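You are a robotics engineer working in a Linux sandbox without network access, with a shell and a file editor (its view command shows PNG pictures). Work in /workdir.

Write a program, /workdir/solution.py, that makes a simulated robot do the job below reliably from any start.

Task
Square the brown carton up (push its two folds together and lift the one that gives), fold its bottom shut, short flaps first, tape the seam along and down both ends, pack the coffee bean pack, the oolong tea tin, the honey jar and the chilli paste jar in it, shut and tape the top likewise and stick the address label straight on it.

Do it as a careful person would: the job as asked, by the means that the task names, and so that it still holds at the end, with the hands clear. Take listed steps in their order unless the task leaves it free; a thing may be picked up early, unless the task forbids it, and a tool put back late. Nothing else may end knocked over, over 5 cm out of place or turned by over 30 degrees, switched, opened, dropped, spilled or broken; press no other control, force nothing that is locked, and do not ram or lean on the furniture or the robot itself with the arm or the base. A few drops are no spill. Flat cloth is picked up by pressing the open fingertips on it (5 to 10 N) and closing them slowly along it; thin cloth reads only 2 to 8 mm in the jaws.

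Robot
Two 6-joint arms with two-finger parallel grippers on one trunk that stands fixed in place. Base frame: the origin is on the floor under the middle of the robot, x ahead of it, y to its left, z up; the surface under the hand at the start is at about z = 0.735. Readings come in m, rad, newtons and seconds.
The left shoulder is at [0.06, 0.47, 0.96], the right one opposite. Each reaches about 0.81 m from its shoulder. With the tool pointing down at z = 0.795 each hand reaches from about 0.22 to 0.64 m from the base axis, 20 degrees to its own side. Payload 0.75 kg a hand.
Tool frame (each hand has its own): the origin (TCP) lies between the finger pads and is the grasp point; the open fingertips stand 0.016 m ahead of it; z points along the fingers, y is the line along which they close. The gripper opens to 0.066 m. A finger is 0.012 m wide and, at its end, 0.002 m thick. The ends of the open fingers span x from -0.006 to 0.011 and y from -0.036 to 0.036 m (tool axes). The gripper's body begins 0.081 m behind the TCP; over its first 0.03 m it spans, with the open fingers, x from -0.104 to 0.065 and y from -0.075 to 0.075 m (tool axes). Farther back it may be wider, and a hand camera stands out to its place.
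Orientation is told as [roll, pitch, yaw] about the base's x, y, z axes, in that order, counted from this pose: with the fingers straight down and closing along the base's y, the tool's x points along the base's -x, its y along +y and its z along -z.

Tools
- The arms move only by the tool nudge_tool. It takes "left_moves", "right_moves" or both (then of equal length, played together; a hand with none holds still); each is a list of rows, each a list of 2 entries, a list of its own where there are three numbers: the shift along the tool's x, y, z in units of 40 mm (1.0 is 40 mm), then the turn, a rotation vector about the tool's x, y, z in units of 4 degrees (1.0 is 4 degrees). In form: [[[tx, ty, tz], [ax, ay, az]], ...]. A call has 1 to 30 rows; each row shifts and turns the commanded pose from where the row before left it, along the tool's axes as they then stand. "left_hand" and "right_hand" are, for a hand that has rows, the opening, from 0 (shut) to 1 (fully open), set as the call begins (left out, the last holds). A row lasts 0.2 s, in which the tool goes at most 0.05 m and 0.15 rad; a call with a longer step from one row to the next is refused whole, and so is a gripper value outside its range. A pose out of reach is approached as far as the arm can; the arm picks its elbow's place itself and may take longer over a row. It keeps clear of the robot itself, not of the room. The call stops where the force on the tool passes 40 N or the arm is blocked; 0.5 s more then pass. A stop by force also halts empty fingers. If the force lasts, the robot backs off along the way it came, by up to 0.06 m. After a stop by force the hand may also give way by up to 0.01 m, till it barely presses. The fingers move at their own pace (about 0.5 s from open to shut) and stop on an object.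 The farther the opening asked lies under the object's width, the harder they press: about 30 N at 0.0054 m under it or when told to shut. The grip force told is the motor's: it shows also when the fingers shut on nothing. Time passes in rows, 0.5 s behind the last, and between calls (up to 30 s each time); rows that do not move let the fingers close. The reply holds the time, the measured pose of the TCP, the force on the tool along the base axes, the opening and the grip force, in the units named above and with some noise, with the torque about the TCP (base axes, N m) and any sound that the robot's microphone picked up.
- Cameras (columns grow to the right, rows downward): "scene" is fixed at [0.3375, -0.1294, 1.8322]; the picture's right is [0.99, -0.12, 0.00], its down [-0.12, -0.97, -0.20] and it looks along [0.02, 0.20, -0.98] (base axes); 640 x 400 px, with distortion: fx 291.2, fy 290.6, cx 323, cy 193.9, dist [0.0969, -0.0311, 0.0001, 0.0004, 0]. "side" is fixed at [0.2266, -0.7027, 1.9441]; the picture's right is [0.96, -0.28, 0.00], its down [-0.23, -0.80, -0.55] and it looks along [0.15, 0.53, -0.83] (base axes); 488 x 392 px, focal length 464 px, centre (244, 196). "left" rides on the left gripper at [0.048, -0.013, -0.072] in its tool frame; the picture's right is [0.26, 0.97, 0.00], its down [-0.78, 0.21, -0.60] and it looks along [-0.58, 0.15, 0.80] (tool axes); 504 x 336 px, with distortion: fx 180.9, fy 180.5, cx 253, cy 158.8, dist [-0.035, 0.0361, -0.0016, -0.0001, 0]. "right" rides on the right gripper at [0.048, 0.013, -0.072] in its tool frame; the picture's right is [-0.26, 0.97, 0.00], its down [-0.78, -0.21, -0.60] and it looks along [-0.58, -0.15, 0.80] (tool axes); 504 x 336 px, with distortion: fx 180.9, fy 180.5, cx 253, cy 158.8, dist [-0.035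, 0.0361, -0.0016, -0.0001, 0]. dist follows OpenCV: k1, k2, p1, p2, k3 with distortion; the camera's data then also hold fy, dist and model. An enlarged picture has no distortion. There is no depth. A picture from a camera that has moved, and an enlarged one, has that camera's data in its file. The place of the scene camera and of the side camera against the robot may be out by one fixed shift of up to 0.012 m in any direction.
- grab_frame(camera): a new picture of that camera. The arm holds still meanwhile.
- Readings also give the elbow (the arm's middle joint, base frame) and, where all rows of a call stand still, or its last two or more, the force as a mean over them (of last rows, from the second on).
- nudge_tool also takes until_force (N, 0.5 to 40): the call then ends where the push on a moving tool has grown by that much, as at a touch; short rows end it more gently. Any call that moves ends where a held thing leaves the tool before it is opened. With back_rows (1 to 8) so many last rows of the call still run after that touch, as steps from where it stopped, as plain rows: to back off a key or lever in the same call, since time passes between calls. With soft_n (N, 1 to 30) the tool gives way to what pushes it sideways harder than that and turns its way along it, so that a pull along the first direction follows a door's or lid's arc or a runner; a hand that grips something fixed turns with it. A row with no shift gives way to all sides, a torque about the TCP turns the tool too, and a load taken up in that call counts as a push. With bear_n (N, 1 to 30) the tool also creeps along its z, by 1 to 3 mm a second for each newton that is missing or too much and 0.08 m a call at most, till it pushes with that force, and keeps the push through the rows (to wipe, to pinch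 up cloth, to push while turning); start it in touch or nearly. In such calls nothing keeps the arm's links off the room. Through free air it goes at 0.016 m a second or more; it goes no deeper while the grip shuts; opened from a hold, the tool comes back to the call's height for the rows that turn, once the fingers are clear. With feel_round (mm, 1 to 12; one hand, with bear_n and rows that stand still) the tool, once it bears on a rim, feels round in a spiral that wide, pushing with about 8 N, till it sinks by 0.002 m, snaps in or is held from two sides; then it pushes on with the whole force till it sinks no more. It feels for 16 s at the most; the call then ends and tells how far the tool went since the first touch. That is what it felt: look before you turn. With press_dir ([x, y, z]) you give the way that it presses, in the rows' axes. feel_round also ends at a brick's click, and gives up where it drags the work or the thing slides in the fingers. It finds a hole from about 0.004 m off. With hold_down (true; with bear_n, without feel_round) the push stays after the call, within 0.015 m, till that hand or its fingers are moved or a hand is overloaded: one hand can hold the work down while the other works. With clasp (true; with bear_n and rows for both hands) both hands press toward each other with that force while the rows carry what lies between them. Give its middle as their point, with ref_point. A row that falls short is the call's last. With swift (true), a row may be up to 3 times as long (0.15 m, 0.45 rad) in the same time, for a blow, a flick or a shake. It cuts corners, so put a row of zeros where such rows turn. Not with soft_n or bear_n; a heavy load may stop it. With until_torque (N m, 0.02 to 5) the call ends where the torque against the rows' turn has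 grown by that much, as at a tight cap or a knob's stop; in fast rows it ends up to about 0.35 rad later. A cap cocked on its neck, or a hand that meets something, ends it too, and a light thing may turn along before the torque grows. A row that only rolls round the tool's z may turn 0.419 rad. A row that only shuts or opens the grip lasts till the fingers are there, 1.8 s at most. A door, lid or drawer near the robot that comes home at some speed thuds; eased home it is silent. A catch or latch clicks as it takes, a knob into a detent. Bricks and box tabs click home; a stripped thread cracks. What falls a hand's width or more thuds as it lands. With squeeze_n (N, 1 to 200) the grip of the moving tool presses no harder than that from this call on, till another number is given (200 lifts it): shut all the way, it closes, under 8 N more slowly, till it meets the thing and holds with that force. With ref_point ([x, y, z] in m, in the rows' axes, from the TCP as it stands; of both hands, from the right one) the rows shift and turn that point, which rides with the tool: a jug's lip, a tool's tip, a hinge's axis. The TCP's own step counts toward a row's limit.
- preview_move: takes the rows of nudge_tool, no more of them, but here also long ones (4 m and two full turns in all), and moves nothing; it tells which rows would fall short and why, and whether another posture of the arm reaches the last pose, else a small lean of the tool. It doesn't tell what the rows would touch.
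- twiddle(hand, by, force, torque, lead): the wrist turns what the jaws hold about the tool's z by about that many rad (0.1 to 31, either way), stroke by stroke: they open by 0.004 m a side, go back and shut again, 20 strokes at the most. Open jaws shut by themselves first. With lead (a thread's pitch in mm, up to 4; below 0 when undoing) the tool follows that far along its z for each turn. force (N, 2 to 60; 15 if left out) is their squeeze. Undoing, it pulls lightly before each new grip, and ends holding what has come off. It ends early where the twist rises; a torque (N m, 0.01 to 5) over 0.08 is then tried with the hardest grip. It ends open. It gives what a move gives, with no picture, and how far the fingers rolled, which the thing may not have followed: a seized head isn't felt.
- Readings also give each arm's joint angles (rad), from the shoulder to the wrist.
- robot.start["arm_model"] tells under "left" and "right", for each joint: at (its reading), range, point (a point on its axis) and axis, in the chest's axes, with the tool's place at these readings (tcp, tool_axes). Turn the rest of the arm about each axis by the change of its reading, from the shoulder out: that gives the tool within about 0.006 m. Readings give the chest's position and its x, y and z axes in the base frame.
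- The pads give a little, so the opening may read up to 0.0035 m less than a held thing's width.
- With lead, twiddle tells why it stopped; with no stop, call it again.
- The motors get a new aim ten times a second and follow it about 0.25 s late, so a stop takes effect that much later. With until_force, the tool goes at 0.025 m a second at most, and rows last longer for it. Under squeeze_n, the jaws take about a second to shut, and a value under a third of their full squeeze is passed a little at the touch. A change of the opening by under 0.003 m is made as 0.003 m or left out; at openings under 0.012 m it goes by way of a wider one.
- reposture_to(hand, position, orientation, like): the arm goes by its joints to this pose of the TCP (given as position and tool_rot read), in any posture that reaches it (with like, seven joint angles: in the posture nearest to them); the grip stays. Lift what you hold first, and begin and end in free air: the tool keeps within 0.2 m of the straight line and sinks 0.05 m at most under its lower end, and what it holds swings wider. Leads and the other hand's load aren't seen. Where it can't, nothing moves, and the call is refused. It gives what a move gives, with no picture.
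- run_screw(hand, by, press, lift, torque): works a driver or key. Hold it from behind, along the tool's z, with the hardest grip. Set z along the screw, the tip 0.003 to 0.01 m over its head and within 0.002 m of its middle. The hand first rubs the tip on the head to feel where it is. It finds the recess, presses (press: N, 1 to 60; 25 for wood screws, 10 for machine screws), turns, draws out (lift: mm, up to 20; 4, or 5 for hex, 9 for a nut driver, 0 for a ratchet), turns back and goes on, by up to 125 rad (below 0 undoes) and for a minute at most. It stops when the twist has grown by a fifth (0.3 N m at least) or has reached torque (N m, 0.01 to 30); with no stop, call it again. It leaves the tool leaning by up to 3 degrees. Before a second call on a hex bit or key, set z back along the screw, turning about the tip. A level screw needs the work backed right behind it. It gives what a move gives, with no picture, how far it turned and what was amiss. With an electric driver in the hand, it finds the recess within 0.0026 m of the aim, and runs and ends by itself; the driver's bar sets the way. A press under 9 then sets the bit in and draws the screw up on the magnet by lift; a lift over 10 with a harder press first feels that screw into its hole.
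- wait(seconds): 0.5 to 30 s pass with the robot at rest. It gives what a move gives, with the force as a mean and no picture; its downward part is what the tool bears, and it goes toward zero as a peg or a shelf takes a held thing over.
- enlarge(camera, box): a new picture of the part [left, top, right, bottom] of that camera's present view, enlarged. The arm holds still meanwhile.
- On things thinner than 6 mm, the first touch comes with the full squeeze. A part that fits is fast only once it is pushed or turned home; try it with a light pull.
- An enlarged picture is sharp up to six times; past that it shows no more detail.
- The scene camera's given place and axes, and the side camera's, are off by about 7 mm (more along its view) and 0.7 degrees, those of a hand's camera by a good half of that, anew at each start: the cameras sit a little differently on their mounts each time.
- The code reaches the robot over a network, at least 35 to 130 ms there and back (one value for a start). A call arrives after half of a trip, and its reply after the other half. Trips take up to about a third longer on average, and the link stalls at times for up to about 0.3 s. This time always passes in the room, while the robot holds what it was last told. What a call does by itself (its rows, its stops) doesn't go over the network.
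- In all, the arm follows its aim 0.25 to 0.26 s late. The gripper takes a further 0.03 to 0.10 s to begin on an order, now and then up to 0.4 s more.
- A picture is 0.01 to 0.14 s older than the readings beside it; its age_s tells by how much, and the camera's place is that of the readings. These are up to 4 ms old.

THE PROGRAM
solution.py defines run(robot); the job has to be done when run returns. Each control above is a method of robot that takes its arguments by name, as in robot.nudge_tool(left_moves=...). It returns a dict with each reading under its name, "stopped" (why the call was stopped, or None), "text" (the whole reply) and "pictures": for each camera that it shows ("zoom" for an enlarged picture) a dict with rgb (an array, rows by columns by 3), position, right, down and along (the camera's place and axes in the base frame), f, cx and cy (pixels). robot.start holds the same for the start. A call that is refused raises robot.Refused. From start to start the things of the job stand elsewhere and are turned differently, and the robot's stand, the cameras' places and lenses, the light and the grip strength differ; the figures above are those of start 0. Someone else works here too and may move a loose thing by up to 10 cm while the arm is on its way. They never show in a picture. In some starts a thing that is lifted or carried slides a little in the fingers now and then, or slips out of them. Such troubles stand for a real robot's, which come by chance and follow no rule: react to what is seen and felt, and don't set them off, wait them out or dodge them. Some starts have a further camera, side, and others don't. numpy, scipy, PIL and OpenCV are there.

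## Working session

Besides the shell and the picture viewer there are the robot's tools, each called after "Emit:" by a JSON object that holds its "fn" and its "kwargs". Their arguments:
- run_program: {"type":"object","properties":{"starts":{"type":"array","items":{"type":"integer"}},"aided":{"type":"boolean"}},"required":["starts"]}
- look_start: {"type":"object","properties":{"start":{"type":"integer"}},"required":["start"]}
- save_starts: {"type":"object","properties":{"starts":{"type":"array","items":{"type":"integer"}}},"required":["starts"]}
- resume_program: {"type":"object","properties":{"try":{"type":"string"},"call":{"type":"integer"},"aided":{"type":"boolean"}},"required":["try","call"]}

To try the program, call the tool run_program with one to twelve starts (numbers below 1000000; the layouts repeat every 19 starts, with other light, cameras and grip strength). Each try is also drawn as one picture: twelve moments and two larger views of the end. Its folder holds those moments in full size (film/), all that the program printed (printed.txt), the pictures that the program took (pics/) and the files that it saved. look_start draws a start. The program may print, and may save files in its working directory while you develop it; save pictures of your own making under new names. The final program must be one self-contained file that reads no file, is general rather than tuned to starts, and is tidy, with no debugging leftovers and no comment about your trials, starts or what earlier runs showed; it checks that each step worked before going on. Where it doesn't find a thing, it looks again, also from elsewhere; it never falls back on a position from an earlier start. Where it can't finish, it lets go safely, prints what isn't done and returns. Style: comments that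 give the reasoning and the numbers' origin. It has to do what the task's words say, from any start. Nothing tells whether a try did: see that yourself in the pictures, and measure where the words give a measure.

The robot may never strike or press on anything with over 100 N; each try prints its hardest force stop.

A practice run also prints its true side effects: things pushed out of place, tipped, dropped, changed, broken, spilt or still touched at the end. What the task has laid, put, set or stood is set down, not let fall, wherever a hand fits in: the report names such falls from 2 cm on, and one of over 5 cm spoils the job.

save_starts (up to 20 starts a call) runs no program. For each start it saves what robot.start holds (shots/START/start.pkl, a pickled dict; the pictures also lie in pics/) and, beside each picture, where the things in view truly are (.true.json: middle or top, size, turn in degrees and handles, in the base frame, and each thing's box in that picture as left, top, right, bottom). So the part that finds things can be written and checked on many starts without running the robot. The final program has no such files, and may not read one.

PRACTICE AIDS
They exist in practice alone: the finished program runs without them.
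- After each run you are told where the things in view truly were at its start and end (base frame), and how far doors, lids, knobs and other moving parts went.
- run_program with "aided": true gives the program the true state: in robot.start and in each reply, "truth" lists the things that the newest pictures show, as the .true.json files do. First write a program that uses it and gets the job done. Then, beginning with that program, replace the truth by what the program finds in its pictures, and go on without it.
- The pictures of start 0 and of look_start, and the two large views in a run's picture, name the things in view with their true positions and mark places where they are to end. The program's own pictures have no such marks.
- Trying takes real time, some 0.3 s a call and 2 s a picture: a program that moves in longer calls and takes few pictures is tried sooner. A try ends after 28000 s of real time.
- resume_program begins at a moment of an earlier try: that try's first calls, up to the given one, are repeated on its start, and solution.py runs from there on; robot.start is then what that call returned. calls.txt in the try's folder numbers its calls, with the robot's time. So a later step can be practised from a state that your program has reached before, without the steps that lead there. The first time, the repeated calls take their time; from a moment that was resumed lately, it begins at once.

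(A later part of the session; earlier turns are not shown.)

```bash
cd /workdir && sed -n 400,760p src/d_steps.py
```

```text
                           for (a, r), up in zip([arc[0]] + arc + [arc[-1]], [0.045] + [0] * len(arc) + [0.06])]
                    for (hand, side), roll in zip(SIDE.items(), rolls)}

        _, _, routes = self.begin("carton", [(dip, rolls) for dip in (50, 42) for rolls in ROLLS], routes_of, "bend the long flaps", 0)
        self.play(routes, 1, 7, step=0.008)
        self.play(routes, 7, step=0.012)
        self.eyes.expect(upper=(rest, rest, *self.eyes.carton.upper[2:]))

    # -------------------------------------------------------------- taping

    def hold(self):
        def routes_of(top, option):
            on = tip_at(top, aimed(-90, *option), vec(0, 0.072, CARD))
            return {"left": [shifted(on, Z * 0.075), shifted(on, -Z * 0.018)]}

        _, _, routes = self.begin("carton", [(dip, roll) for dip in (55, 48) for roll in (1, -1)], routes_of, "hold the flaps", MAX_OPENING)
        self.play(routes, 1, step=0.008)
        self.eyes.expect(upper=(90,) * 4)

    def take_gun(self):
        rig = self.rig

        def routes_of(gun, _):
            return {"right": [shifted(compose(gun, GUN_GRASP), Z * up) for up in (0.07, 0, 0.04, 0.16)]}

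        self.gun_place, _, routes = self.begin("gun", [0], routes_of, "take the tape gun", 0.04)
        self.play(routes, 1, 2, step=0.012)
        rig.settle("right")
        rig.grip({"right": 0}, rows=5)
        self.play(routes, 2, step=0.015)
        rig.room.remove("gun")
        self.grasp = GUN_GRASP
        self.feel_gun()

    def feel_gun(self):
        self.grasp = self.eyes.gun_in_hand(self.grasp)
        self.rig.arms["right"].load = balls_at(invert(self.grasp), GUN_BALLS)

    def return_gun(self):
        rig = self.rig
        droop = np.arctan2(self.grasp[1][0, 2], -self.grasp[1][2, 2])
        nose = vec(ROLLER[0] + ROLLER_RADIUS, 0, -0.029)

        def down(angle):
            at = nose + rot_y(angle) @ (self.grasp[0] * vec(1, 1, 0) + Z * GUN_GRASP[0][2] - nose)
            return compose(self.gun_place, (at, GUN_GRASP[1]))

        rig.enter([0], lambda _: {"right": [shifted(down(droop), Z * 0.04)] * 2}, "put the tape gun back")
        rig.settle("right", rounds=3)
        rig.move({"right": [down(droop * t) for t in (1, 0.75, 0.5, 0.25, 0.05)]}, step=0.01)
        rig.move({"right": shifted(down(0), -Z * 0.002)}, step=0.004)
        rig.grip({"right": 0.04})
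        rig.arms["right"].load = NO_BALLS
        rig.move({"right": shifted(rig.goal("right"), Z * 0.1)})
        self.eyes.enter("gun", self.gun_place)

    def strip(self):
        rig, top = self.rig, self.eyes.look("carton")
        wall = -(LONG + CARD / 2 + ROLLER_RADIUS)

        def gun(s, z, lean):
            u = -Z * np.cos(lean * DEG) - Y * np.sin(lean * DEG)
            return compose(top, compose(posed(np.c_[u, np.cross(u, X), -X], ROLLER, vec(0, s, z + CARD)), self.grasp))

        def up_the_wall(lean):
            return {"right": [gun(wall - 0.025, -0.035, lean), gun(wall + 0.014, -0.035, lean), gun(wall, 0.03, lean)]}

        def along_the_top(lean):
            return {"right": [gun(-0.104, 0.03, lean), gun(-0.104, 0, lean), gun(0.025, 0, lean - 5)]}

        lean, _ = rig.enter((-56, -50, -62), up_the_wall, "tape the wall", ("carton", "table", "left"))
        rig.settle("right", rounds=3)
        self.feel_gun()
        rig.move({"right": gun(wall - 0.01, -0.035, lean)}, step=0.012)
        rig.settle("right", rounds=2)
        rig.move({"right": gun(wall + 0.014, -0.035, lean)}, step=0.005)
        self.eyes.note("on wall")  # DEV
        rig.move({"right": gun(wall + 0.014, 0.003, lean)}, step=0.005)
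        rig.move({"right": [gun(wall - 0.006, 0.0, lean), gun(wall - 0.004, 0.03, lean)]}, step=0.01)
        lean, _, tracks = rig.choose((-5, 5, -15), along_the_top, "tape the top", ("carton", "left"))
        rig.swing("right", tracks["right"][0], place(invert(self.grasp), ROLLER))
        self.feel_gun()
        rig.move({"right": gun(-0.104, 0.022, lean)})
        rig.settle("right", rounds=2)
        rig.move({"right": gun(-0.104, ROLLER_RADIUS - 0.018, lean)}, step=0.005)
        rig.move({"right": gun(0.025, ROLLER_RADIUS - 0.018, lean - 5)}, step=0.006)
        self.eyes.note("rolled")  # DEV
        rig.move({"right": [gun(0.01, 0.04, lean - 5), gun(-0.1, 0.1, lean - 5)]}, step=0.012)
        self.feel_gun()
        rig.move({"left": shifted(rig.goal("left"), Z * 0.09 + Y * 0.03)}, step=0.015)

    # ------------------------------------------------------ moving the carton

    def push(self, plan, opening=0):
        """Two fingertips on the walls slide and turn the carton. plan(top) gives the touches, each (wall's normal,
        place along it), the angle and the shift."""
        def routes_of(_, option):
            dip, rolls = option
            top, half = self.eyes.carton.lid()
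            touches, angle, shift = plan(top)
            touches = sorted(touches, key=lambda t: -(rot_z(angle / 2) @ top[1] @ (t[0] * half + t[1]))[1])

            def tips(t, gap, up):
                axes = rot_z(angle * t) @ top[1]
                swivel = heading(axes[:, 0]) / DEG if opening else 0
                return {hand: posed(aimed(swivel - 90 * side, dip, roll), POINT, top[0] + shift * t + Z * up + axes @ (
                            along + out * (half + gap + 0.005 + 0.007 * abs((axes @ out)[0]))))
                        for (hand, side), roll, (out, along) in zip(SIDE.items(), rolls, touches)}

            stops = [(0, 0.012, 0.04), (0, 0.012, -0.018)] + [(t, 0, -0.018) for t in np.linspace(0, 1, 9)]
            return by_hand([tips(*stop) for stop in stops + [(1, 0.012, -0.018), (1, 0.015, 0.04)]])

        top, _, routes = self.begin("carton", [(dip, rolls) for dip in (55, 45, 36, 28) for rolls in ROLLS], routes_of, "move the carton", opening)
        self.play(routes, 1, 3, step=0.015)
        self.play(routes, 3, step=0.012)
        lid = self.eyes.carton.lid()[0]
        _, angle, shift = plan(lid)
        self.eyes.expect(top=(lid[0] + shift + rot_z(angle) @ (top[0] - lid[0]), rot_z(angle) @ top[1]))

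    def turn(self, out, yaw, to):
        """Turns the carton to the heading `yaw`, by pushing on two walls like a spanner."""
        def plan(top):
            angle = wrap(yaw - heading(top[1][:, 0]))
            along = np.cross(Z, out) * np.sign(angle) * (0.06 if out[0] else 0.045)
            return [(out, along), (-out, -along)], angle, (to[0] - top[0]) * (X + Y)

        self.push(plan)

    def turn_round(self, to):
        self.turn(X, 100 * DEG, to)
        self.turn(Y, np.pi, to)
        at, axes = self.eyes.carton.top
        self.eyes.expect(top=(at, axes @ rot_z(np.pi)))

    def shove(self, to):
        def off(top):
            return (to[0] - top[0]) * (X + Y), -heading(top[1][:, 0])

        for _ in range(4):
            shift, askew = off(self.eyes.look("carton"))
            out = -np.sign(shift[0]) * X
            if abs(askew) > 25 * DEG:
                self.turn(Y, 0, to)
            elif abs(shift[1]) > 0.015 or abs(askew) > 6 * DEG:
                self.push(lambda top: ([(Y, 0 * X), (-Y, 0 * X)], off(top)[1], off(top)[0] * Y), MAX_OPENING)
            elif abs(shift[0]) > 0.015:
                self.push(lambda top: ([(out, Y * 0.08), (out, -Y * 0.08)], off(top)[1], off(top)[0] * X))
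            else:
                return

    def lay_down(self, at):
        """Takes the carton, which stands on its top flaps, by its end walls and lays it down, those flaps to the robot."""
        rig = self.rig
        pivot = vec(-0.058, 0, -0.026)
        edge = vec(WIDE + CARD / 2, 0, -2 * HALF_HIGH - FLAP)

        def routes_of(top, roll):
            start, end = place(top, edge) * vec(1, 1, 0), vec(at[0] - HALF_HIGH - FLAP, at[1], 0)

            def hands(angle, gap, up):
                t = min(angle / 55, 1)
                axes = rot_z(heading(top[1][:, 0]) * (1 - t))
                middle = start + (end - start) * t + Z * (TABLE + up) + axes @ rot_y(angle * DEG) @ (pivot - edge)
                return {hand: tip_at((middle, axes), axes_zx(-Y * side - Z * np.tan(6 * DEG), rot_y((angle + roll) * DEG) @ X),
                                     Y * side * (LONG + CARD / 2 + 0.001 + gap)) for hand, side in SIDE.items()}

            stops = [(0, 0.025, 0.03), (0, 0.008, 0), (0, -0.009, 0)] + [(a, -0.009, 0.006) for a in (5, 15, 25, 35, 45, 55)]
            stops += [(a, -0.009, 0.002) for a in (65, 75, 85)] + [(90, -0.009, -0.002), (90, 0.012, 0), (90, 0.02, 0.08)]
            return by_hand([hands(*stop) for stop in stops])

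        _, _, routes = self.begin("carton", (0, 30, 45, -30), routes_of, "lay the carton down", 0)
        self.play(routes, 1, 2, step=0.015)
        rig.settle(*HANDS, rounds=2)
        self.play(routes, 2, 3, step=0.005)
        self.play(routes, 3, 9, step=0.008, turn=0.06)
        self.eyes.note("55")  # DEV
        self.play(routes, 9, 13, step=0.008, turn=0.06)
        self.play(routes, 13)
        self.eyes.expect(**lying_at((vec(at[0], at[1] + LONG, TABLE), np.eye(3)), 0), upper=(0,) * 4, lower=(90,) * 4)

    @staticmethod
    def pinches(top, lean, across, rolls, back=0.0, angle=0, twist=0):
        """Both hands at the short flaps; the fingers lean toward -x of the carton and the flaps are turned by angle."""
        z = -Z * np.cos(lean * DEG) - X * np.sin(lean * DEG)
        return {hand: compose(compose(top, (Y * side * LONG, rot_z(twist * DEG))), shifted(
                    with_flap(Y * side, angle, (vec(across, side * LONG, 0.046) - z * back, axes_zy(z, roll * Y))), -Y * side * LONG))
                for (hand, side), roll in zip(SIDE.items(), rolls)}

    def stand_up(self, height):
        """Pinches the short flaps of the lying carton and stands it up, those flaps on top at `height`."""
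        rig = self.rig

        def upright(top, x):
            return vec(x, top[0][1], height), rot_z(heading(top[1][:, 1]) - np.pi / 2)

        def routes_of(top, option):
            lean, x, spread = option
            end = upright(top, x)

            def carried(t):
                at, axes = between(top, end, t)
                low = (WIDE + CARD / 2) * np.cos(t * np.pi / 2) + (height - TABLE) * np.sin(t * np.pi / 2)
                return vec(*at[:2], TABLE + low + 0.018), axes

            stops = [(top, 0.06, 0), (top, 0, 0)] + [(carried(t), 0, spread * t) for t in np.linspace(0, 1, 9)]
            return by_hand([self.pinches(box, lean, 0.022, ROLLS[0], *stop) for box, *stop in stops + [(shifted(end, -Z * 0.001), 0, spread)]]
                           + [self.pinches(end, 0, 0, ROLLS[0], back, spread * 0.7) for back in (0.02, 0.055)])

        places = [x for x in (0.38, 0.36, 0.34, 0.32, 0.3, 0.4) if x > self.eyes.corner[0] + 0.03]
        options = [(lean, x, spread) for spread in (0, -12, -24) for x in places for lean in (27, 20, 35, 14)]
        top, option, routes = self.begin("carton", options, routes_of, "stand the carton up", 0.035)
        self.play(routes, 1, 2, step=0.012)
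        rig.settle(*HANDS)
        rig.grip({hand: 0 for hand in HANDS})
        self.eyes.note("pinched")  # DEV
        self.play(routes, 2, 11, step=0.015, turn=0.07)
        self.eyes.note("air")  # DEV
        self.play(routes, 11, 12, step=0.004)
        rig.grip({hand: 0.025 for hand in HANDS})
        self.play(routes, 12, step=0.015)
        self.eyes.expect(top=upright(top, option[1]), upper=(0, 0, option[2] * 0.46, option[2] * 0.46))

    def carry(self, to, splay=0, twist=0):
        """Carries the open carton by its short flaps to the pose `to`, and bends them outward if asked."""
        rig = self.rig

        def routes_of(top, option):
            lean, rolls = option
            stops = [(top, 0.055), (top, 0), (shifted(top, Z * 0.012), 0), (shifted(to, Z * 0.012), 0, 0, twist), (to, 0, 0, twist)]
            stops += [(to, 0, splay * t, twist) for t in (0.25, 0.5, 0.75, 1, 0.75, 0.55)] + [(to, 0.06, splay * 0.55)]
            return by_hand([self.pinches(box, lean, 0, rolls, *stop) for box, *stop in stops])

        _, _, routes = self.begin("carton", [(lean, rolls) for lean in (-20, -30, -10, -40) for rolls in ROLLS[:2]], routes_of, "carry the carton", 0.03)
        self.play(routes, 1, 2, step=0.012)
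        rig.settle(*HANDS, rounds=2)
        rig.grip({hand: 0 for hand in HANDS})
        self.play(routes, 2, 4, step=0.012)
        self.play(routes, 4, 11, step=0.006, turn=0.07)
        rig.grip({hand: 0.025 for hand in HANDS})
        self.play(routes, 11, step=0.015)
        self.eyes.expect(top=to, upper=(0, 0, splay * 0.46, splay * 0.46))

    # ------------------------------------------------------ goods and label

    def pack(self, name):
        rig, top = self.rig, self.eyes.look("carton")
        width, length, height, slot = GOODS[name]
        floor = TABLE + 0.008 - top[0][2]
        grasp = vec(0, 0, height - 0.017)
        slide = 0.0 if slot > 0.05 else 0.011

        def routes_of(item, option):
            tilt, roll, yaw = option

            def tool(frame, at, least=-90):
                axes = axes_zx(rot_x(-max(tilt, least) * DEG) @ -Z, roll * Y)
                return compose(frame, posed(axes, vec(0, 0, TIP - 0.004), at + grasp))

            here = item[0], item[1] @ rot_z(yaw * DEG)
            over = min(slot + 0.08, 0.05)
            way = [tool(here, Z * up) for up in (0.05, 0, 0.095)]
            way += [tool((0.6 * here[0] * (X + Y) + 0.4 * top[0] * (X + Y) + Z * top[0][2], between(here, top, 0.5)[1]), Z * 0.085)]
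            way += [tool(top, vec(0, over + 0.07, 0.085), 15), tool(top, vec(0, over, 0.08), 20), tool(top, vec(0, slot + slide, -0.01), 0)]
            way += [tool(top, vec(0, t, floor + up)) for t, up in (
                (slot + slide, 0.045), (slot + slide, 0.004), (slot, 0.003), (slot, -0.001), (slot, 0.03))]
            return {"left": way + [tool(top, vec(0, over, 0.03), 15)]}

        yaws = range(0, 360, 30) if width == length else (0, 180)
        options = [(tilt, roll, yaw) for tilt in (10, 20, 0, 30, -12) for roll in (1, -1) for yaw in yaws]
        _, _, routes = self.begin(name, options, routes_of, "pack the " + name, width + 0.012, ("right",))
        self.play(routes, 1, 2, step=0.012)
        rig.settle("left", rounds=2)
        rig.grip({"left": 0}, rows=5, squeeze_n=15)
        self.play(routes, 2, 3, step=0.015)
        self.play(routes, 3, 7, step=0.018)
        rig.settle("left", rounds=3)
        self.play(routes, 7, 10, step=0.008)
        rig.settle("left", rounds=1)
        self.play(routes, 10, 11, step=0.002)
        self.eyes.note("down")  # DEV
        rig.grip({"left": width + 0.008}, squeeze_n=200)
        self.play(routes, 11, step=0.012)
        self.eyes.enter(name, compose(top, (vec(0, slot, floor), np.eye(3))))

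    def stick_label(self):
        rig, arm = self.rig, self.rig.arms["right"]
        middle = vec(-0.034, 0, CARD)

        def pinch(frame, at, dip, roll, head=0):
            return tip_at(frame, axes_zy(rot_z(head * DEG) @ rot_y(dip * DEG) @ X, roll * Z), at)

        def taking(label, option):
            ahead = rot_z(option[2] * DEG) @ X
            return {"right": [pinch(label, vec(-0.044, 0, z) - ahead * back, *option) for back, z in ((0.03, 0.0065), (0, 0.0005), (0, 0.006), (0, 0.1))]}

        def laying(top, option):
            return {"right": [pinch(top, middle + vec(0, y, z), *option[:2], option[2] + 90) for y, z in ((-0.06, 0.13), (-0.07, 0.085), (-0.044, 0.019))]}

        options = [(dip, roll, head) for head in (0, -20, 20, -35, 35) for dip in (42, 35) for roll in (1, -1)]
        options = [option for option in options if rig.merit("right", laying(self.eyes.carton.top, option)["right"], ("carton", *HANDS))[0] > 0.45]
        _, option, routes = self.begin("label", options, taking, "take the label", 0.025)
        self.play(routes, 1, 2, step=0.008)
        rig.settle("right", rounds=3)
        self.play(routes, 2, 3, step=0.002, opening={"right": 0})
        rig.grip({"right": 0})
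        self.play(routes, 3, step=0.006)
        self.eyes.note("label up")  # DEV
        tool = rig.goal("right")
        arm.load = balls_at(invert(tool), np.array([[*place(tool, POINT) + vec(0.6, 0, -0.8) * r, 0.035] for r in (0.03, 0.06, 0.085)]))

        top, _, routes = self.begin("carton", [option], laying, "lay the label on", None, ("table",))
        self.play(routes, 1, step=0.006)
        arm.load = NO_BALLS
        rig.settle("right", rounds=2)
        self.eyes.note("label laid")  # DEV

        def tip(side, x, y, z, roll):
            return tip_at(top, aimed(-90 * side, 60, roll), middle + vec(x, y * side, z))

        def dabs(roll):
            return {"left": [tip(1, 0, 0.045, 0.03, roll)] + [tip(1, 0, y, z, roll) for y in (0.045, 0.022, 0) for z in (0.008, -0.008, 0.008)]}

        _, routes = rig.enter((1, -1), dabs, "press the label", ("carton", "right", *GOODS), 0)
        rig.settle("left", rounds=2)
        self.play(routes, 1, -1, step=0.006)
        rig.grip({"right": 0.012})
        rig.move({"right": drawn_back(rig.goal("right"), 0.02)}, step=0.004)
        rig.move({"right": drawn_back(rig.goal("right"), 0.05)}, step=0.01)
        rig.move({"left": shifted(rig.goal("left"), Z * 0.04)}, step=0.01)
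        self.eyes.note("label free")  # DEV

        def strokes(rolls):
            stops = [(0, 0.012, 0.03)] + [(x, y, z) for x in (0, -0.027, 0.027) for y, z in ((0.007, 0.008), (0.007, -0.008), (0.052, -0.008), (0.052, 0.008))]
            return {hand: [tip(side, *stop, roll) for stop in stops + [(0.027, 0.06, 0.06)]] for (hand, side), roll in zip(SIDE.items(), rolls)}

        _, routes = rig.enter(ROLLS, strokes, "smooth the label", ("carton", *GOODS), 0)
        rig.settle(*HANDS, rounds=2)
        self.play(routes, 1, step=0.008)

    # ----------------------------------------------------------- the whole job

    def tape(self, to):
        for half in range(2):
            if half:
                self.turn_round(to)
            self.shove(to)
            self.hold()
            self.take_gun()
            self.strip()
            self.return_gun()
            self.eyes.stage(f"strip{half}")  # DEV

    def steps(self):
        inverted, upright = self.work_place(0.912), self.work_place(0.838)
        return [("square", self.square), ("line1", self.line_up), ("up1", partial(self.stand_up, 0.912)), ("carry1", partial(self.carry, inverted, 0, 2.5)),
                ("short1", self.fold_short), ("long1", self.fold_long), ("tape1", partial(self.tape, inverted)),
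                ("lay", partial(self.lay_down, vec(0.47, inverted[0][1], 0))), ("up2", partial(self.stand_up, 0.838)),
                ("carry2", partial(self.carry, upright, -70)), ("splay", partial(self.bend_long, 0, -70, -26)),
                ("park", partial(self.park, "right")), *((name.split()[0], partial(self.pack, name)) for name in GOODS),
                ("packed", partial(self.rig.room.remove, *GOODS)), ("unsplay", partial(self.bend_long, -26, 9, -3)), ("short2", partial(self.fold_short, -50)), ("long2", self.fold_long),
                ("tape2", partial(self.tape, self.work_place(0.838, True))), ("back", partial(self.shove, upright)), ("label", self.stick_label), ("end", partial(self.park, *HANDS))]
```

```bash
cd /workdir && cat src/c1_view.py src/c3_eyes.py src/c5_eyes.py
```

```text
# ------------------------------------------------------------------ pictures

class View:
    """A picture, with the true pose of its camera (axes: right, down, along)."""

    def __init__(self, picture, pose):
        self.rgb, self.pose = picture["rgb"], pose
        self.focal, self.centre = vec(picture["f"], picture.get("fy") or picture["f"]), vec(picture["cx"], picture["cy"])
        self.dist = np.zeros(5) if picture.get("dist") is None else vec(*picture["dist"])

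    def pixels(self, points):
        """Where points (an array of any shape) show in the picture; far outside it for those beside the camera."""
        local = (points - self.pose[0]) @ self.pose[1]
        ahead = local[..., 2:] > 0.45 * np.linalg.norm(local, axis=-1, keepdims=True)
        xy = local[..., :2] / np.where(ahead, local[..., 2:], 1)
        if self.dist.any():
            k1, k2, p1, p2, k3 = self.dist
            r2 = (xy * xy).sum(-1, keepdims=True)
            xy = xy * (1 + r2 * (k1 + r2 * (k2 + r2 * k3)) + 2 * xy @ [[p2], [p1]]) + r2 * [p2, p1]
        return np.where(ahead, xy * self.focal + self.centre, -999)

    def shows(self, pixels):
        return ((pixels > 1) & (pixels < vec(*self.rgb.shape[1::-1]) - 2)).all(-1)

    def lifted(self, points, z):
        """The points at height z that this camera sees in line with the given ones."""
        rays = points - self.pose[0]
        return self.pose[0] + rays * (z - self.pose[0][2]) / rays[..., 2:]

    def cover(self, solids):
        """The mask of the pixels that convex solids (each an array of its corners) take up."""
        return hulls(self.rgb.shape[:2], [self.pixels(solid) for solid in solids])

    def behind(self, balls):
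        """The mask of the pixels that balls take up."""
        rim = circle(0, 1, 12) @ self.pose[1].T
        return self.cover([ball[:3] + rim * ball[3] for ball in balls if self.pixels(ball[:3] + rim * ball[3]).min() > -999])


class Plan:
    """A level plane as one or more pictures show it, at 1 mm a pixel. Rows run along x, columns along y."""

    def __init__(self, views, centre, half):
        x, y = (np.arange(-round(h * 1000), round(h * 1000) + 1) / 1000 for h in half)
        self.grid = centre + np.stack(np.broadcast_arrays(x[:, None], y[None, :], 0.0), axis=-1)
        self.rgb, self.shown = np.zeros(self.grid.shape, np.uint8), np.zeros(self.grid.shape[:2], bool)
        for view in views:
            at = view.pixels(self.grid).astype(np.float32)
            has = view.shows(at)
            self.rgb[has] = cv2.remap(view.rgb, at[..., 0], at[..., 1], cv2.INTER_LINEAR)[has]
            self.shown |= has
        self.eye = views[0]

    def pixels(self, points):
        return (self.eye.lifted(points, self.grid[0, 0, 2]) - self.grid[0, 0])[..., 1::-1] * 1000

    def places(self, pixels):
        return self.grid[0, 0] + np.c_[pixels[:, 1], pixels[:, 0], 0 * pixels[:, 0]] / 1000

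    def cover(self, solids):
        return hulls(self.shown.shape, [self.pixels(solid) for solid in solids])

    def find(self, evidence, pattern, reach, yaws=(0,)):
        """(score, pose) where the evidence fits best to a pattern: weights as a function of the thing's own (u, v)."""
        x, y = np.mgrid[-reach:reach + 1, -reach:reach + 1] / 1000
        best = -np.inf, None
        for yaw in np.array(yaws) * DEG:
            kernel = pattern(x * np.cos(yaw) + y * np.sin(yaw), y * np.cos(yaw) - x * np.sin(yaw)).astype(np.float32)
            score = cv2.filter2D(np.float32(evidence * self.shown), -1, kernel, borderType=cv2.BORDER_CONSTANT)
            if score.max() > best[0]:
                best = float(score.max()), (self.grid[np.unravel_index(score.argmax(), score.shape)], rot_z(yaw))
        return best


def camera_pose(picture):
    axes = np.c_[picture["right"], picture["down"], picture["along"]]
    return vec(*picture["position"]), Rotation.from_matrix(axes).as_matrix()


def hulls(shape, outlines):
    mask = np.zeros(shape, np.uint8)
    for outline in outlines:
        cv2.fillConvexPoly(mask, cv2.convexHull(np.int32(np.round(outline * 16))), 1, shift=4)
    return mask


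def blur(image, sigma):
    return cv2.GaussianBlur(np.float32(image), (0, 0), sigma)


def grown(mask, by):
    """A mask grown by that many pixels, or shrunk if the number is negative."""
    change = cv2.dilate if by > 0 else cv2.erode
    return change(np.uint8(mask), np.ones((2 * abs(by) + 1,) * 2, np.uint8)) > 0


def ramp(values, low, high):
    """-1 up to `low`, +1 from `high` on."""
    return np.clip((values - low) / (high - low) * 2 - 1, -1, 1)


def tints(rgb, sigma=0.8):
    """Light, warmth (red over green) and yellowness (green over blue), as logs: shade changes only the first."""
    log = np.log(blur(rgb, sigma) + 8)
    return log[..., 1], log[..., 0] - log[..., 1], log[..., 1] - log[..., 2]


def against(inside, outside):
    """Weights that give the mean over one region less the mean over another."""
    return inside / inside.sum() - outside / outside.sum()


def disc_pattern(radius, rim=0.008):
    return lambda u, v: against(np.hypot(u, v) < radius, np.abs(np.hypot(u, v) - radius - rim / 2) < rim / 2)


def box_pattern(half_u, half_v, rim=0.012):
    def pattern(u, v):
        out = np.maximum(np.abs(u) - half_u, np.abs(v) - half_v)
        return against(out < 0, np.abs(out - rim / 2) < rim / 2)
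    return pattern


def sampled(image, pixels):
    at = np.float32(pixels).reshape(1, -1, 2)
    return cv2.remap(image, at[..., 0], at[..., 1], cv2.INTER_LINEAR, borderMode=cv2.BORDER_REPLICATE)[0]


def search(score, spread, rounds=12, count=60):
    """The numbers, round zero within about `spread`, that score highest (cross-entropy method), and their score."""
    draws = np.random.default_rng(0)
    mean, root = np.zeros(len(spread)), np.diag(spread)
    best = score(mean), mean
    for _ in range(rounds):
        tried = np.r_[[mean], mean + draws.standard_normal((count, len(spread))) @ root.T]
        scores = np.array([score(numbers) for numbers in tried])
        elite = tried[np.argsort(-scores)[:count // 5]]
        best = max(best, (scores.max(), elite[0]), key=lambda pair: pair[0])
        moved = elite - mean
        root = np.linalg.cholesky(0.75 * moved.T @ moved / len(elite) + 0.15 * root @ root.T)
        mean = elite.mean(0)
    return best[1], float(best[0])


def total(evidence, mask):
    return cv2.mean(evidence, mask)[0] * cv2.countNonZero(mask)


# -------------------------------------------------------------------- things

LONG, WIDE, HALF_HIGH, CARD, FLAP = 0.1118, 0.0768, 0.051, 0.0035, 0.076
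FLAT = vec(0.1255, 0.186, 0.005)
ROLLER, ROLLER_RADIUS = vec(0.1055, -0.0612, 0), 0.012
GUN_HALF = 0.029
HUB = circle(Z * GUN_HALF, 0.0365)
HANDLE = block(vec(-0.125, -0.026, 0), vec(0.065, 0.0095, 0.019))
LABEL, LABEL_HEIGHT = vec(0.057, 0.038, 0), 0.81
TRAY = vec(0.093, 0.093, 0.007)
TRAY_FLOOR = TABLE + 0.005
GOODS = {"coffee bean pack": (0.052, 0.036, 0.078, -0.088), "chilli paste jar": (0.052, 0.052, 0.05, -0.041),
         "honey jar": (0.048, 0.048, 0.062, 0.012), "oolong tea tin": (0.05, 0.05, 0.072, 0.073)}


class Colours:
    """Evidence (-1 to 1) for each material in a picture. The tints count from the table's wood, which takes out the
    camera's colour cast; the card is 0.10 less warm than the wood, white and grey 0.27 less warm and 0.3 less yellow."""

    def __init__(self, rgb, wood):
        self.light, self.warm, self.yellow = (tint - own for tint, own in zip(tints(rgb), wood))
        self.clipped = rgb[..., 0] > 250
        self.grey = np.minimum(ramp(-self.warm, 0.1, 0.2), ramp(-self.yellow, 0.1, 0.22))
        self.red = ramp(self.warm - self.yellow, 0.2, 0.6)
        self.white = np.minimum(self.grey, ramp(blur(rgb.min(-1), 0.8) / min(np.exp(wood[0] + 0.5), 255), 0.6, 0.9))
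        self.black = np.minimum(self.grey, ramp(-self.light, 0.3, 0.7))
        card = np.minimum(ramp(-self.warm, 0.01, 0.09), ramp(-np.abs(self.yellow), -0.16, -0.08))
        self.card = np.float32(np.where((self.grey > 0) | self.clipped & (card > -0.5), 0, card))


def wood_tints(plan):
    light, warm, yellow = (tint[plan.shown] for tint in tints(plan.rgb))
    brown = (np.abs(warm - 0.28) < 0.17) & (np.abs(yellow - 0.3) < 0.15)
    return np.median(light[brown]), np.percentile(warm[brown], 65), np.median(yellow[brown])


def outline_step(plan, outline, outward, width=0.0015):
    """A score for shifts and turns of an outline: the mean step in colour across it."""
    log = np.log(blur(plan.rgb, 0.8) + 8)

    def score(pose):
        outer, inner = (sampled(log, plan.pixels(placed(pose, outline + outward * side))) for side in (width, -width))
        return np.sqrt(np.linalg.norm(outer - inner, axis=1)).mean()
    return score


def find_flat(views, wood, near, reach):
    plan = Plan(views, vec(*near[:2], TABLE + FLAT[2]), reach)
    card = Colours(plan.rgb, wood).card
    _, pose = plan.find(card, box_pattern(*FLAT[:2], 0.02), 245, range(-42, 43, 6))
    solid = block(0, FLAT)
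    change, score = search(lambda c: total(card, plan.cover([placed(nudged(pose, c), solid)])), (0.006, 0.006, 0.05))
    known = total(np.abs(card), plan.cover([placed(nudged(pose, change), solid)]))
    return score / max(known, 8000), nudged(pose, change)


def find_gun(views, wood, near, reach):
    plan = Plan(views, vec(*near[:2], TABLE + 2 * GUN_HALF), reach)
    seen = Colours(plan.rgb, wood)
    _, (at, _) = plan.find(seen.red, disc_pattern(0.037, 0.014), 52)
    roller = np.r_[circle(ROLLER + Z * GUN_HALF, ROLLER_RADIUS), circle(ROLLER - Z * GUN_HALF, ROLLER_RADIUS)]

    def score(pose):
        return total(seen.red, plan.cover([placed(pose, HUB), placed(pose, HANDLE)])) + total(seen.black, plan.cover([placed(pose, roller)]))

    pose = max(((at - Z * GUN_HALF, rot_z(yaw * DEG)) for yaw in range(-180, 180, 4)), key=score)
    change, best = search(lambda c: score(nudged(pose, c)), (0.002, 0.002, 0.04), 8, 40)
    return best / 7500, nudged(pose, change)


def find_label(views, wood, near, reach, height=LABEL_HEIGHT):
    plan = Plan(views, vec(*near[:2], height), reach)
    white = cv2.morphologyEx(Colours(plan.rgb, wood).white, cv2.MORPH_CLOSE, np.ones((9, 9), np.uint8))
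    score, pose = plan.find(white, box_pattern(*LABEL[:2]), 85, range(-90, 90, 10))
    change, _ = search(lambda c: total(white, plan.cover([placed(nudged(pose, c), block(0, LABEL))])), (0.002, 0.002, 0.08), 8, 40)
    return score / 2, nudged(pose, change)


def find_good(views, wood, near, reach, name):
    width, length, height = GOODS[name][:3]
    plan = Plan(views, vec(*near[:2], TRAY_FLOOR + height), reach)
    seen = Colours(plan.rgb, wood)
    if width == length:
        rough = blur(np.abs(seen.light - blur(seen.light, 2)), 1)
        # The metal lid is pale or brown by what it mirrors, but keeps yellowness - 0.6 warmth between 0.24 and 0.3.
        gold = np.min([ramp(-np.abs(seen.yellow - 0.6 * seen.warm - 0.29), -0.17, -0.08),
                       ramp(-np.abs(seen.warm - 0.04), -0.3, -0.2), ramp(-rough, -0.06, -0.03)], axis=0)
        lid = {"chilli paste jar": seen.red, "honey jar": seen.black, "oolong tea tin": gold}[name]
        score, pose = plan.find(lid, disc_pattern(width / 2), 36)
        ring = circle(0, 1, 72)
        step = outline_step(plan, ring * width / 2, ring)
        inside = np.r_[ring * (width / 2 - 0.006), ring[::2] * width / 4]
        pose = max((nudged(pose, (x / 1000, y / 1000, 0)) for x, y in product(range(-15, 16), repeat=2)),
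                   key=lambda p: step(p) - 3 * sampled(rough, plan.pixels(placed(p, inside))).mean())
    else:
        ink = cv2.morphologyEx(seen.light, cv2.MORPH_BLACKHAT, np.ones((7, 7), np.uint8))
        plain = np.minimum(ramp(-ink, -0.2, 0), ramp(-np.abs(seen.warm) - 0.4 * np.abs(seen.yellow - 0.1), -0.25, -0.1))

        def word(u, v):
            line = (np.abs(u) < 0.0215) & (np.abs(v) < 0.0045)
            return 1.6 * against((np.abs(u) < 0.023) & (np.abs(np.abs(v) - 0.0105) < 0.005), line) + 0.6 * line / line.sum()

        score, pose = plan.find(plain, word, 32, range(0, 180, 3))
    return score / 2, shifted(pose, -Z * height)


def find_tray(views, wood, near, goods):
    plan = Plan(views, vec(*near[:2], TABLE + 2 * TRAY[2]), (0.25, 0.25))
    seen = Colours(plan.rgb, wood)
    wicker = ramp(blur(np.abs(seen.light - blur(seen.light, 2)), 2), 0.01, 0.06) * (seen.grey < 0) * (1 - plan.cover(goods))
    return shifted(plan.find(wicker, box_pattern(*TRAY[:2]), 150, range(0, 90, 3))[1], -Z * TRAY[2])


def find_leaflet(table, wood):
    """The foot of the leaflet that leans behind the things: the longest near edge of the largest white patch."""
    seen = Colours(table.rgb, wood)
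    white = grown(seen.grey > 0, 3) & (seen.light > -0.45) & (table.grid[..., 0] > 0.56)
    patches = cv2.findContours(np.uint8(white), cv2.RETR_EXTERNAL, cv2.CHAIN_APPROX_SIMPLE)[0]
    patch = max(patches, key=cv2.contourArea, default=None)
    if patch is None or cv2.contourArea(patch) < 8000:
        return None
    corners = np.array([table.grid[row, col] for col, row in cv2.approxPolyDP(cv2.convexHull(patch), 6, True)[:, 0]])
    a, b = max(zip(corners, np.roll(corners, 1, 0)), key=lambda edge: abs(edge[0][1] - edge[1][1]) - 3 * (edge[0][0] + edge[1][0]) / 2)
    return (a + b) / 2, rot_z(wrap(heading(b - a) - np.pi / 2, np.pi))


def find_corner(table, wood):
    """The table's near left corner, where the wood begins beside the darker, redder floor."""
    seen = Colours(table.rgb, wood)
    top = (np.abs(seen.yellow) < 0.12) & (np.abs(seen.warm) < 0.15) & (seen.light > -0.6) & table.shown
    row = np.argmax(top[:, np.abs(table.grid[0, :, 1] - 0.1) < 0.4].mean(1) > 0.5)
    return table.grid[row, np.nonzero(top[row + 10:row + 280].mean(0) > 0.2)[0].max(initial=0)]


class Eyes:
    """Finds the things, keeps their last poses and enters them into the room."""

    FINDERS = {"carton": find_flat, "gun": find_gun, "label": find_label,
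               **{name: partial(find_good, name=name) for name in GOODS}}
    BOXES = {"carton": [(0 * Z, FLAT)],
             "gun": [(0 * Z, vec(0.054, 0.054, GUN_HALF), 0.054), (vec(-0.125, -0.026, 0), vec(0.065, 0.01, 0.02)),
                     (vec(0.085, -0.045, 0), vec(0.033, 0.028, GUN_HALF), 0.02), (vec(-0.05, -0.005, -0.026), vec(0.022, 0.027, 0.003))],
             "label": [(vec(0.026, 0, -0.0375), vec(0.059, 0.06, 0.0375)), (0 * Z, LABEL)],
             **{name: [(Z * size[2] / 2, vec(*size[:3]) / 2, size[0] / 2 * (size[0] == size[1]))] for name, size in GOODS.items()}}

    def __init__(self, rig):
        self.rig, self.room, self.cameras = rig, rig.room, Cameras(rig)
        self.at, self.wood, self.corner, self.carton = {}, None, None, None

    def expect(self, **changes):
        """Notes what a step should have made of the carton."""
        self.carton = self.carton._replace(**changes)
        self.room.things["carton"] = self.carton.boxes()
        return self.carton.top

    def enter(self, name, pose):
        self.at[name] = pose
        self.room.put(name, pose, *self.BOXES[name])
        if name == "carton":
            self.carton = Carton(**lying_at(compose(pose, (Y * FLAT[1] - Z * FLAT[2], np.eye(3))), 88))
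        return pose

    def take_stock(self):
        """Finds all things. Returns the plan of the table and, for its pixels, the heights of the level faces."""
        views = self.cameras.survey()
        table = Plan(views, vec(0.52, 0.12, TABLE), (0.36, 0.8))
        self.wood = wood_tints(Plan(views, vec(0.48, 0.1, TABLE), (0.17, 0.5)))
        self.corner = find_corner(table, self.wood)
        # The end of a wooden wall abuts on the table's left side, from 0.29 m behind that corner.
        self.room.put("wall", (self.corner, np.eye(3)), (vec(0.48, 0.25, 0.5), vec(0.2, 0.255, 1)))
        for name, finder in self.FINDERS.items():
            # Gun and label are sought where the right hand reaches, the goods where the left does; all before the leaflet.
            y = {"carton": 0.1, "gun": -0.25, "label": -0.25}.get(name, 0.45)
            score, pose = finder(views, self.wood, vec(self.corner[0] + 0.18, y), (0.21, 0.45 if name == "carton" else 0.32))
            P('   STOCK', name, round(score, 2), pose[0], round(heading(pose[1][:, 0]) / DEG, 1))  # DEV
            if score < 0.35:
                raise Trouble(f"the {name} is not in sight")
            self.enter(name, pose)
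        tray = find_tray(views, self.wood, np.mean([self.at[name][0] for name in GOODS], axis=0), self.room.corners(*GOODS))
        self.room.put("tray", tray, (0 * Z, TRAY, 0.015))
        foot = find_leaflet(table, self.wood)
        if foot:
            self.room.put("leaflet", (foot[0], foot[1] @ rot_y(27 * DEG)), (vec(0.02, 0, 0.15), vec(0.02, 0.22, 0.15)))

        def hidden(*names):
            return grown(table.cover(self.room.corners(*names)), 4)

        seen, flat = Colours(table.rgb, self.wood), self.at["carton"]
        wood = grown(grown((np.abs(seen.yellow) < 0.15) & (np.abs(seen.warm) < 0.2) & (seen.light > -0.7) & table.shown, 10), -10)
        heights = np.where(wood & ~hidden("tray", "leaflet", *self.FINDERS) & (table.grid[..., 0] > self.corner[0] + 0.005), TABLE, np.nan)
        # The flat carton's upper side rises from 7 mm at its left fold to 12 mm over the 0.15 m of its narrow wall.
        rise = np.clip((FLAT[1] - (table.grid - flat[0]) @ flat[1][:, 1]) / 0.15, 0, 1)
        for face, covered, z in ((self.room.corners("carton"), hidden("gun", *GOODS), TABLE + 0.007 + 0.0052 * rise),
                                 ([placed(tray, block(0, vec(0.078, 0.078, 0)))], hidden(*GOODS), TRAY_FLOOR),
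                                 ([placed(self.at["label"], block(0, LABEL))], hidden(), LABEL_HEIGHT)):
            heights = np.where(grown(table.cover(face), -3) & ~covered, z, heights)
        return table, heights

    def find(self, name):
        """Finds a thing anew, as far round its last place as someone may have moved it."""
        near = self.at[name][0]
        reach = {"carton": 0.3, "gun": 0.24}.get(name, 0.17)
        score, pose = self.FINDERS[name]([self.cameras.zoom(near, reach)], self.wood, near, (reach, reach + 0.05))
        P('   LOOK', name, round(score, 2), pose[0], round(heading(pose[1][:, 0]) / DEG, 1), 'moved', np.round((pose[0] - near) * 1000))  # DEV
        return score, pose
```

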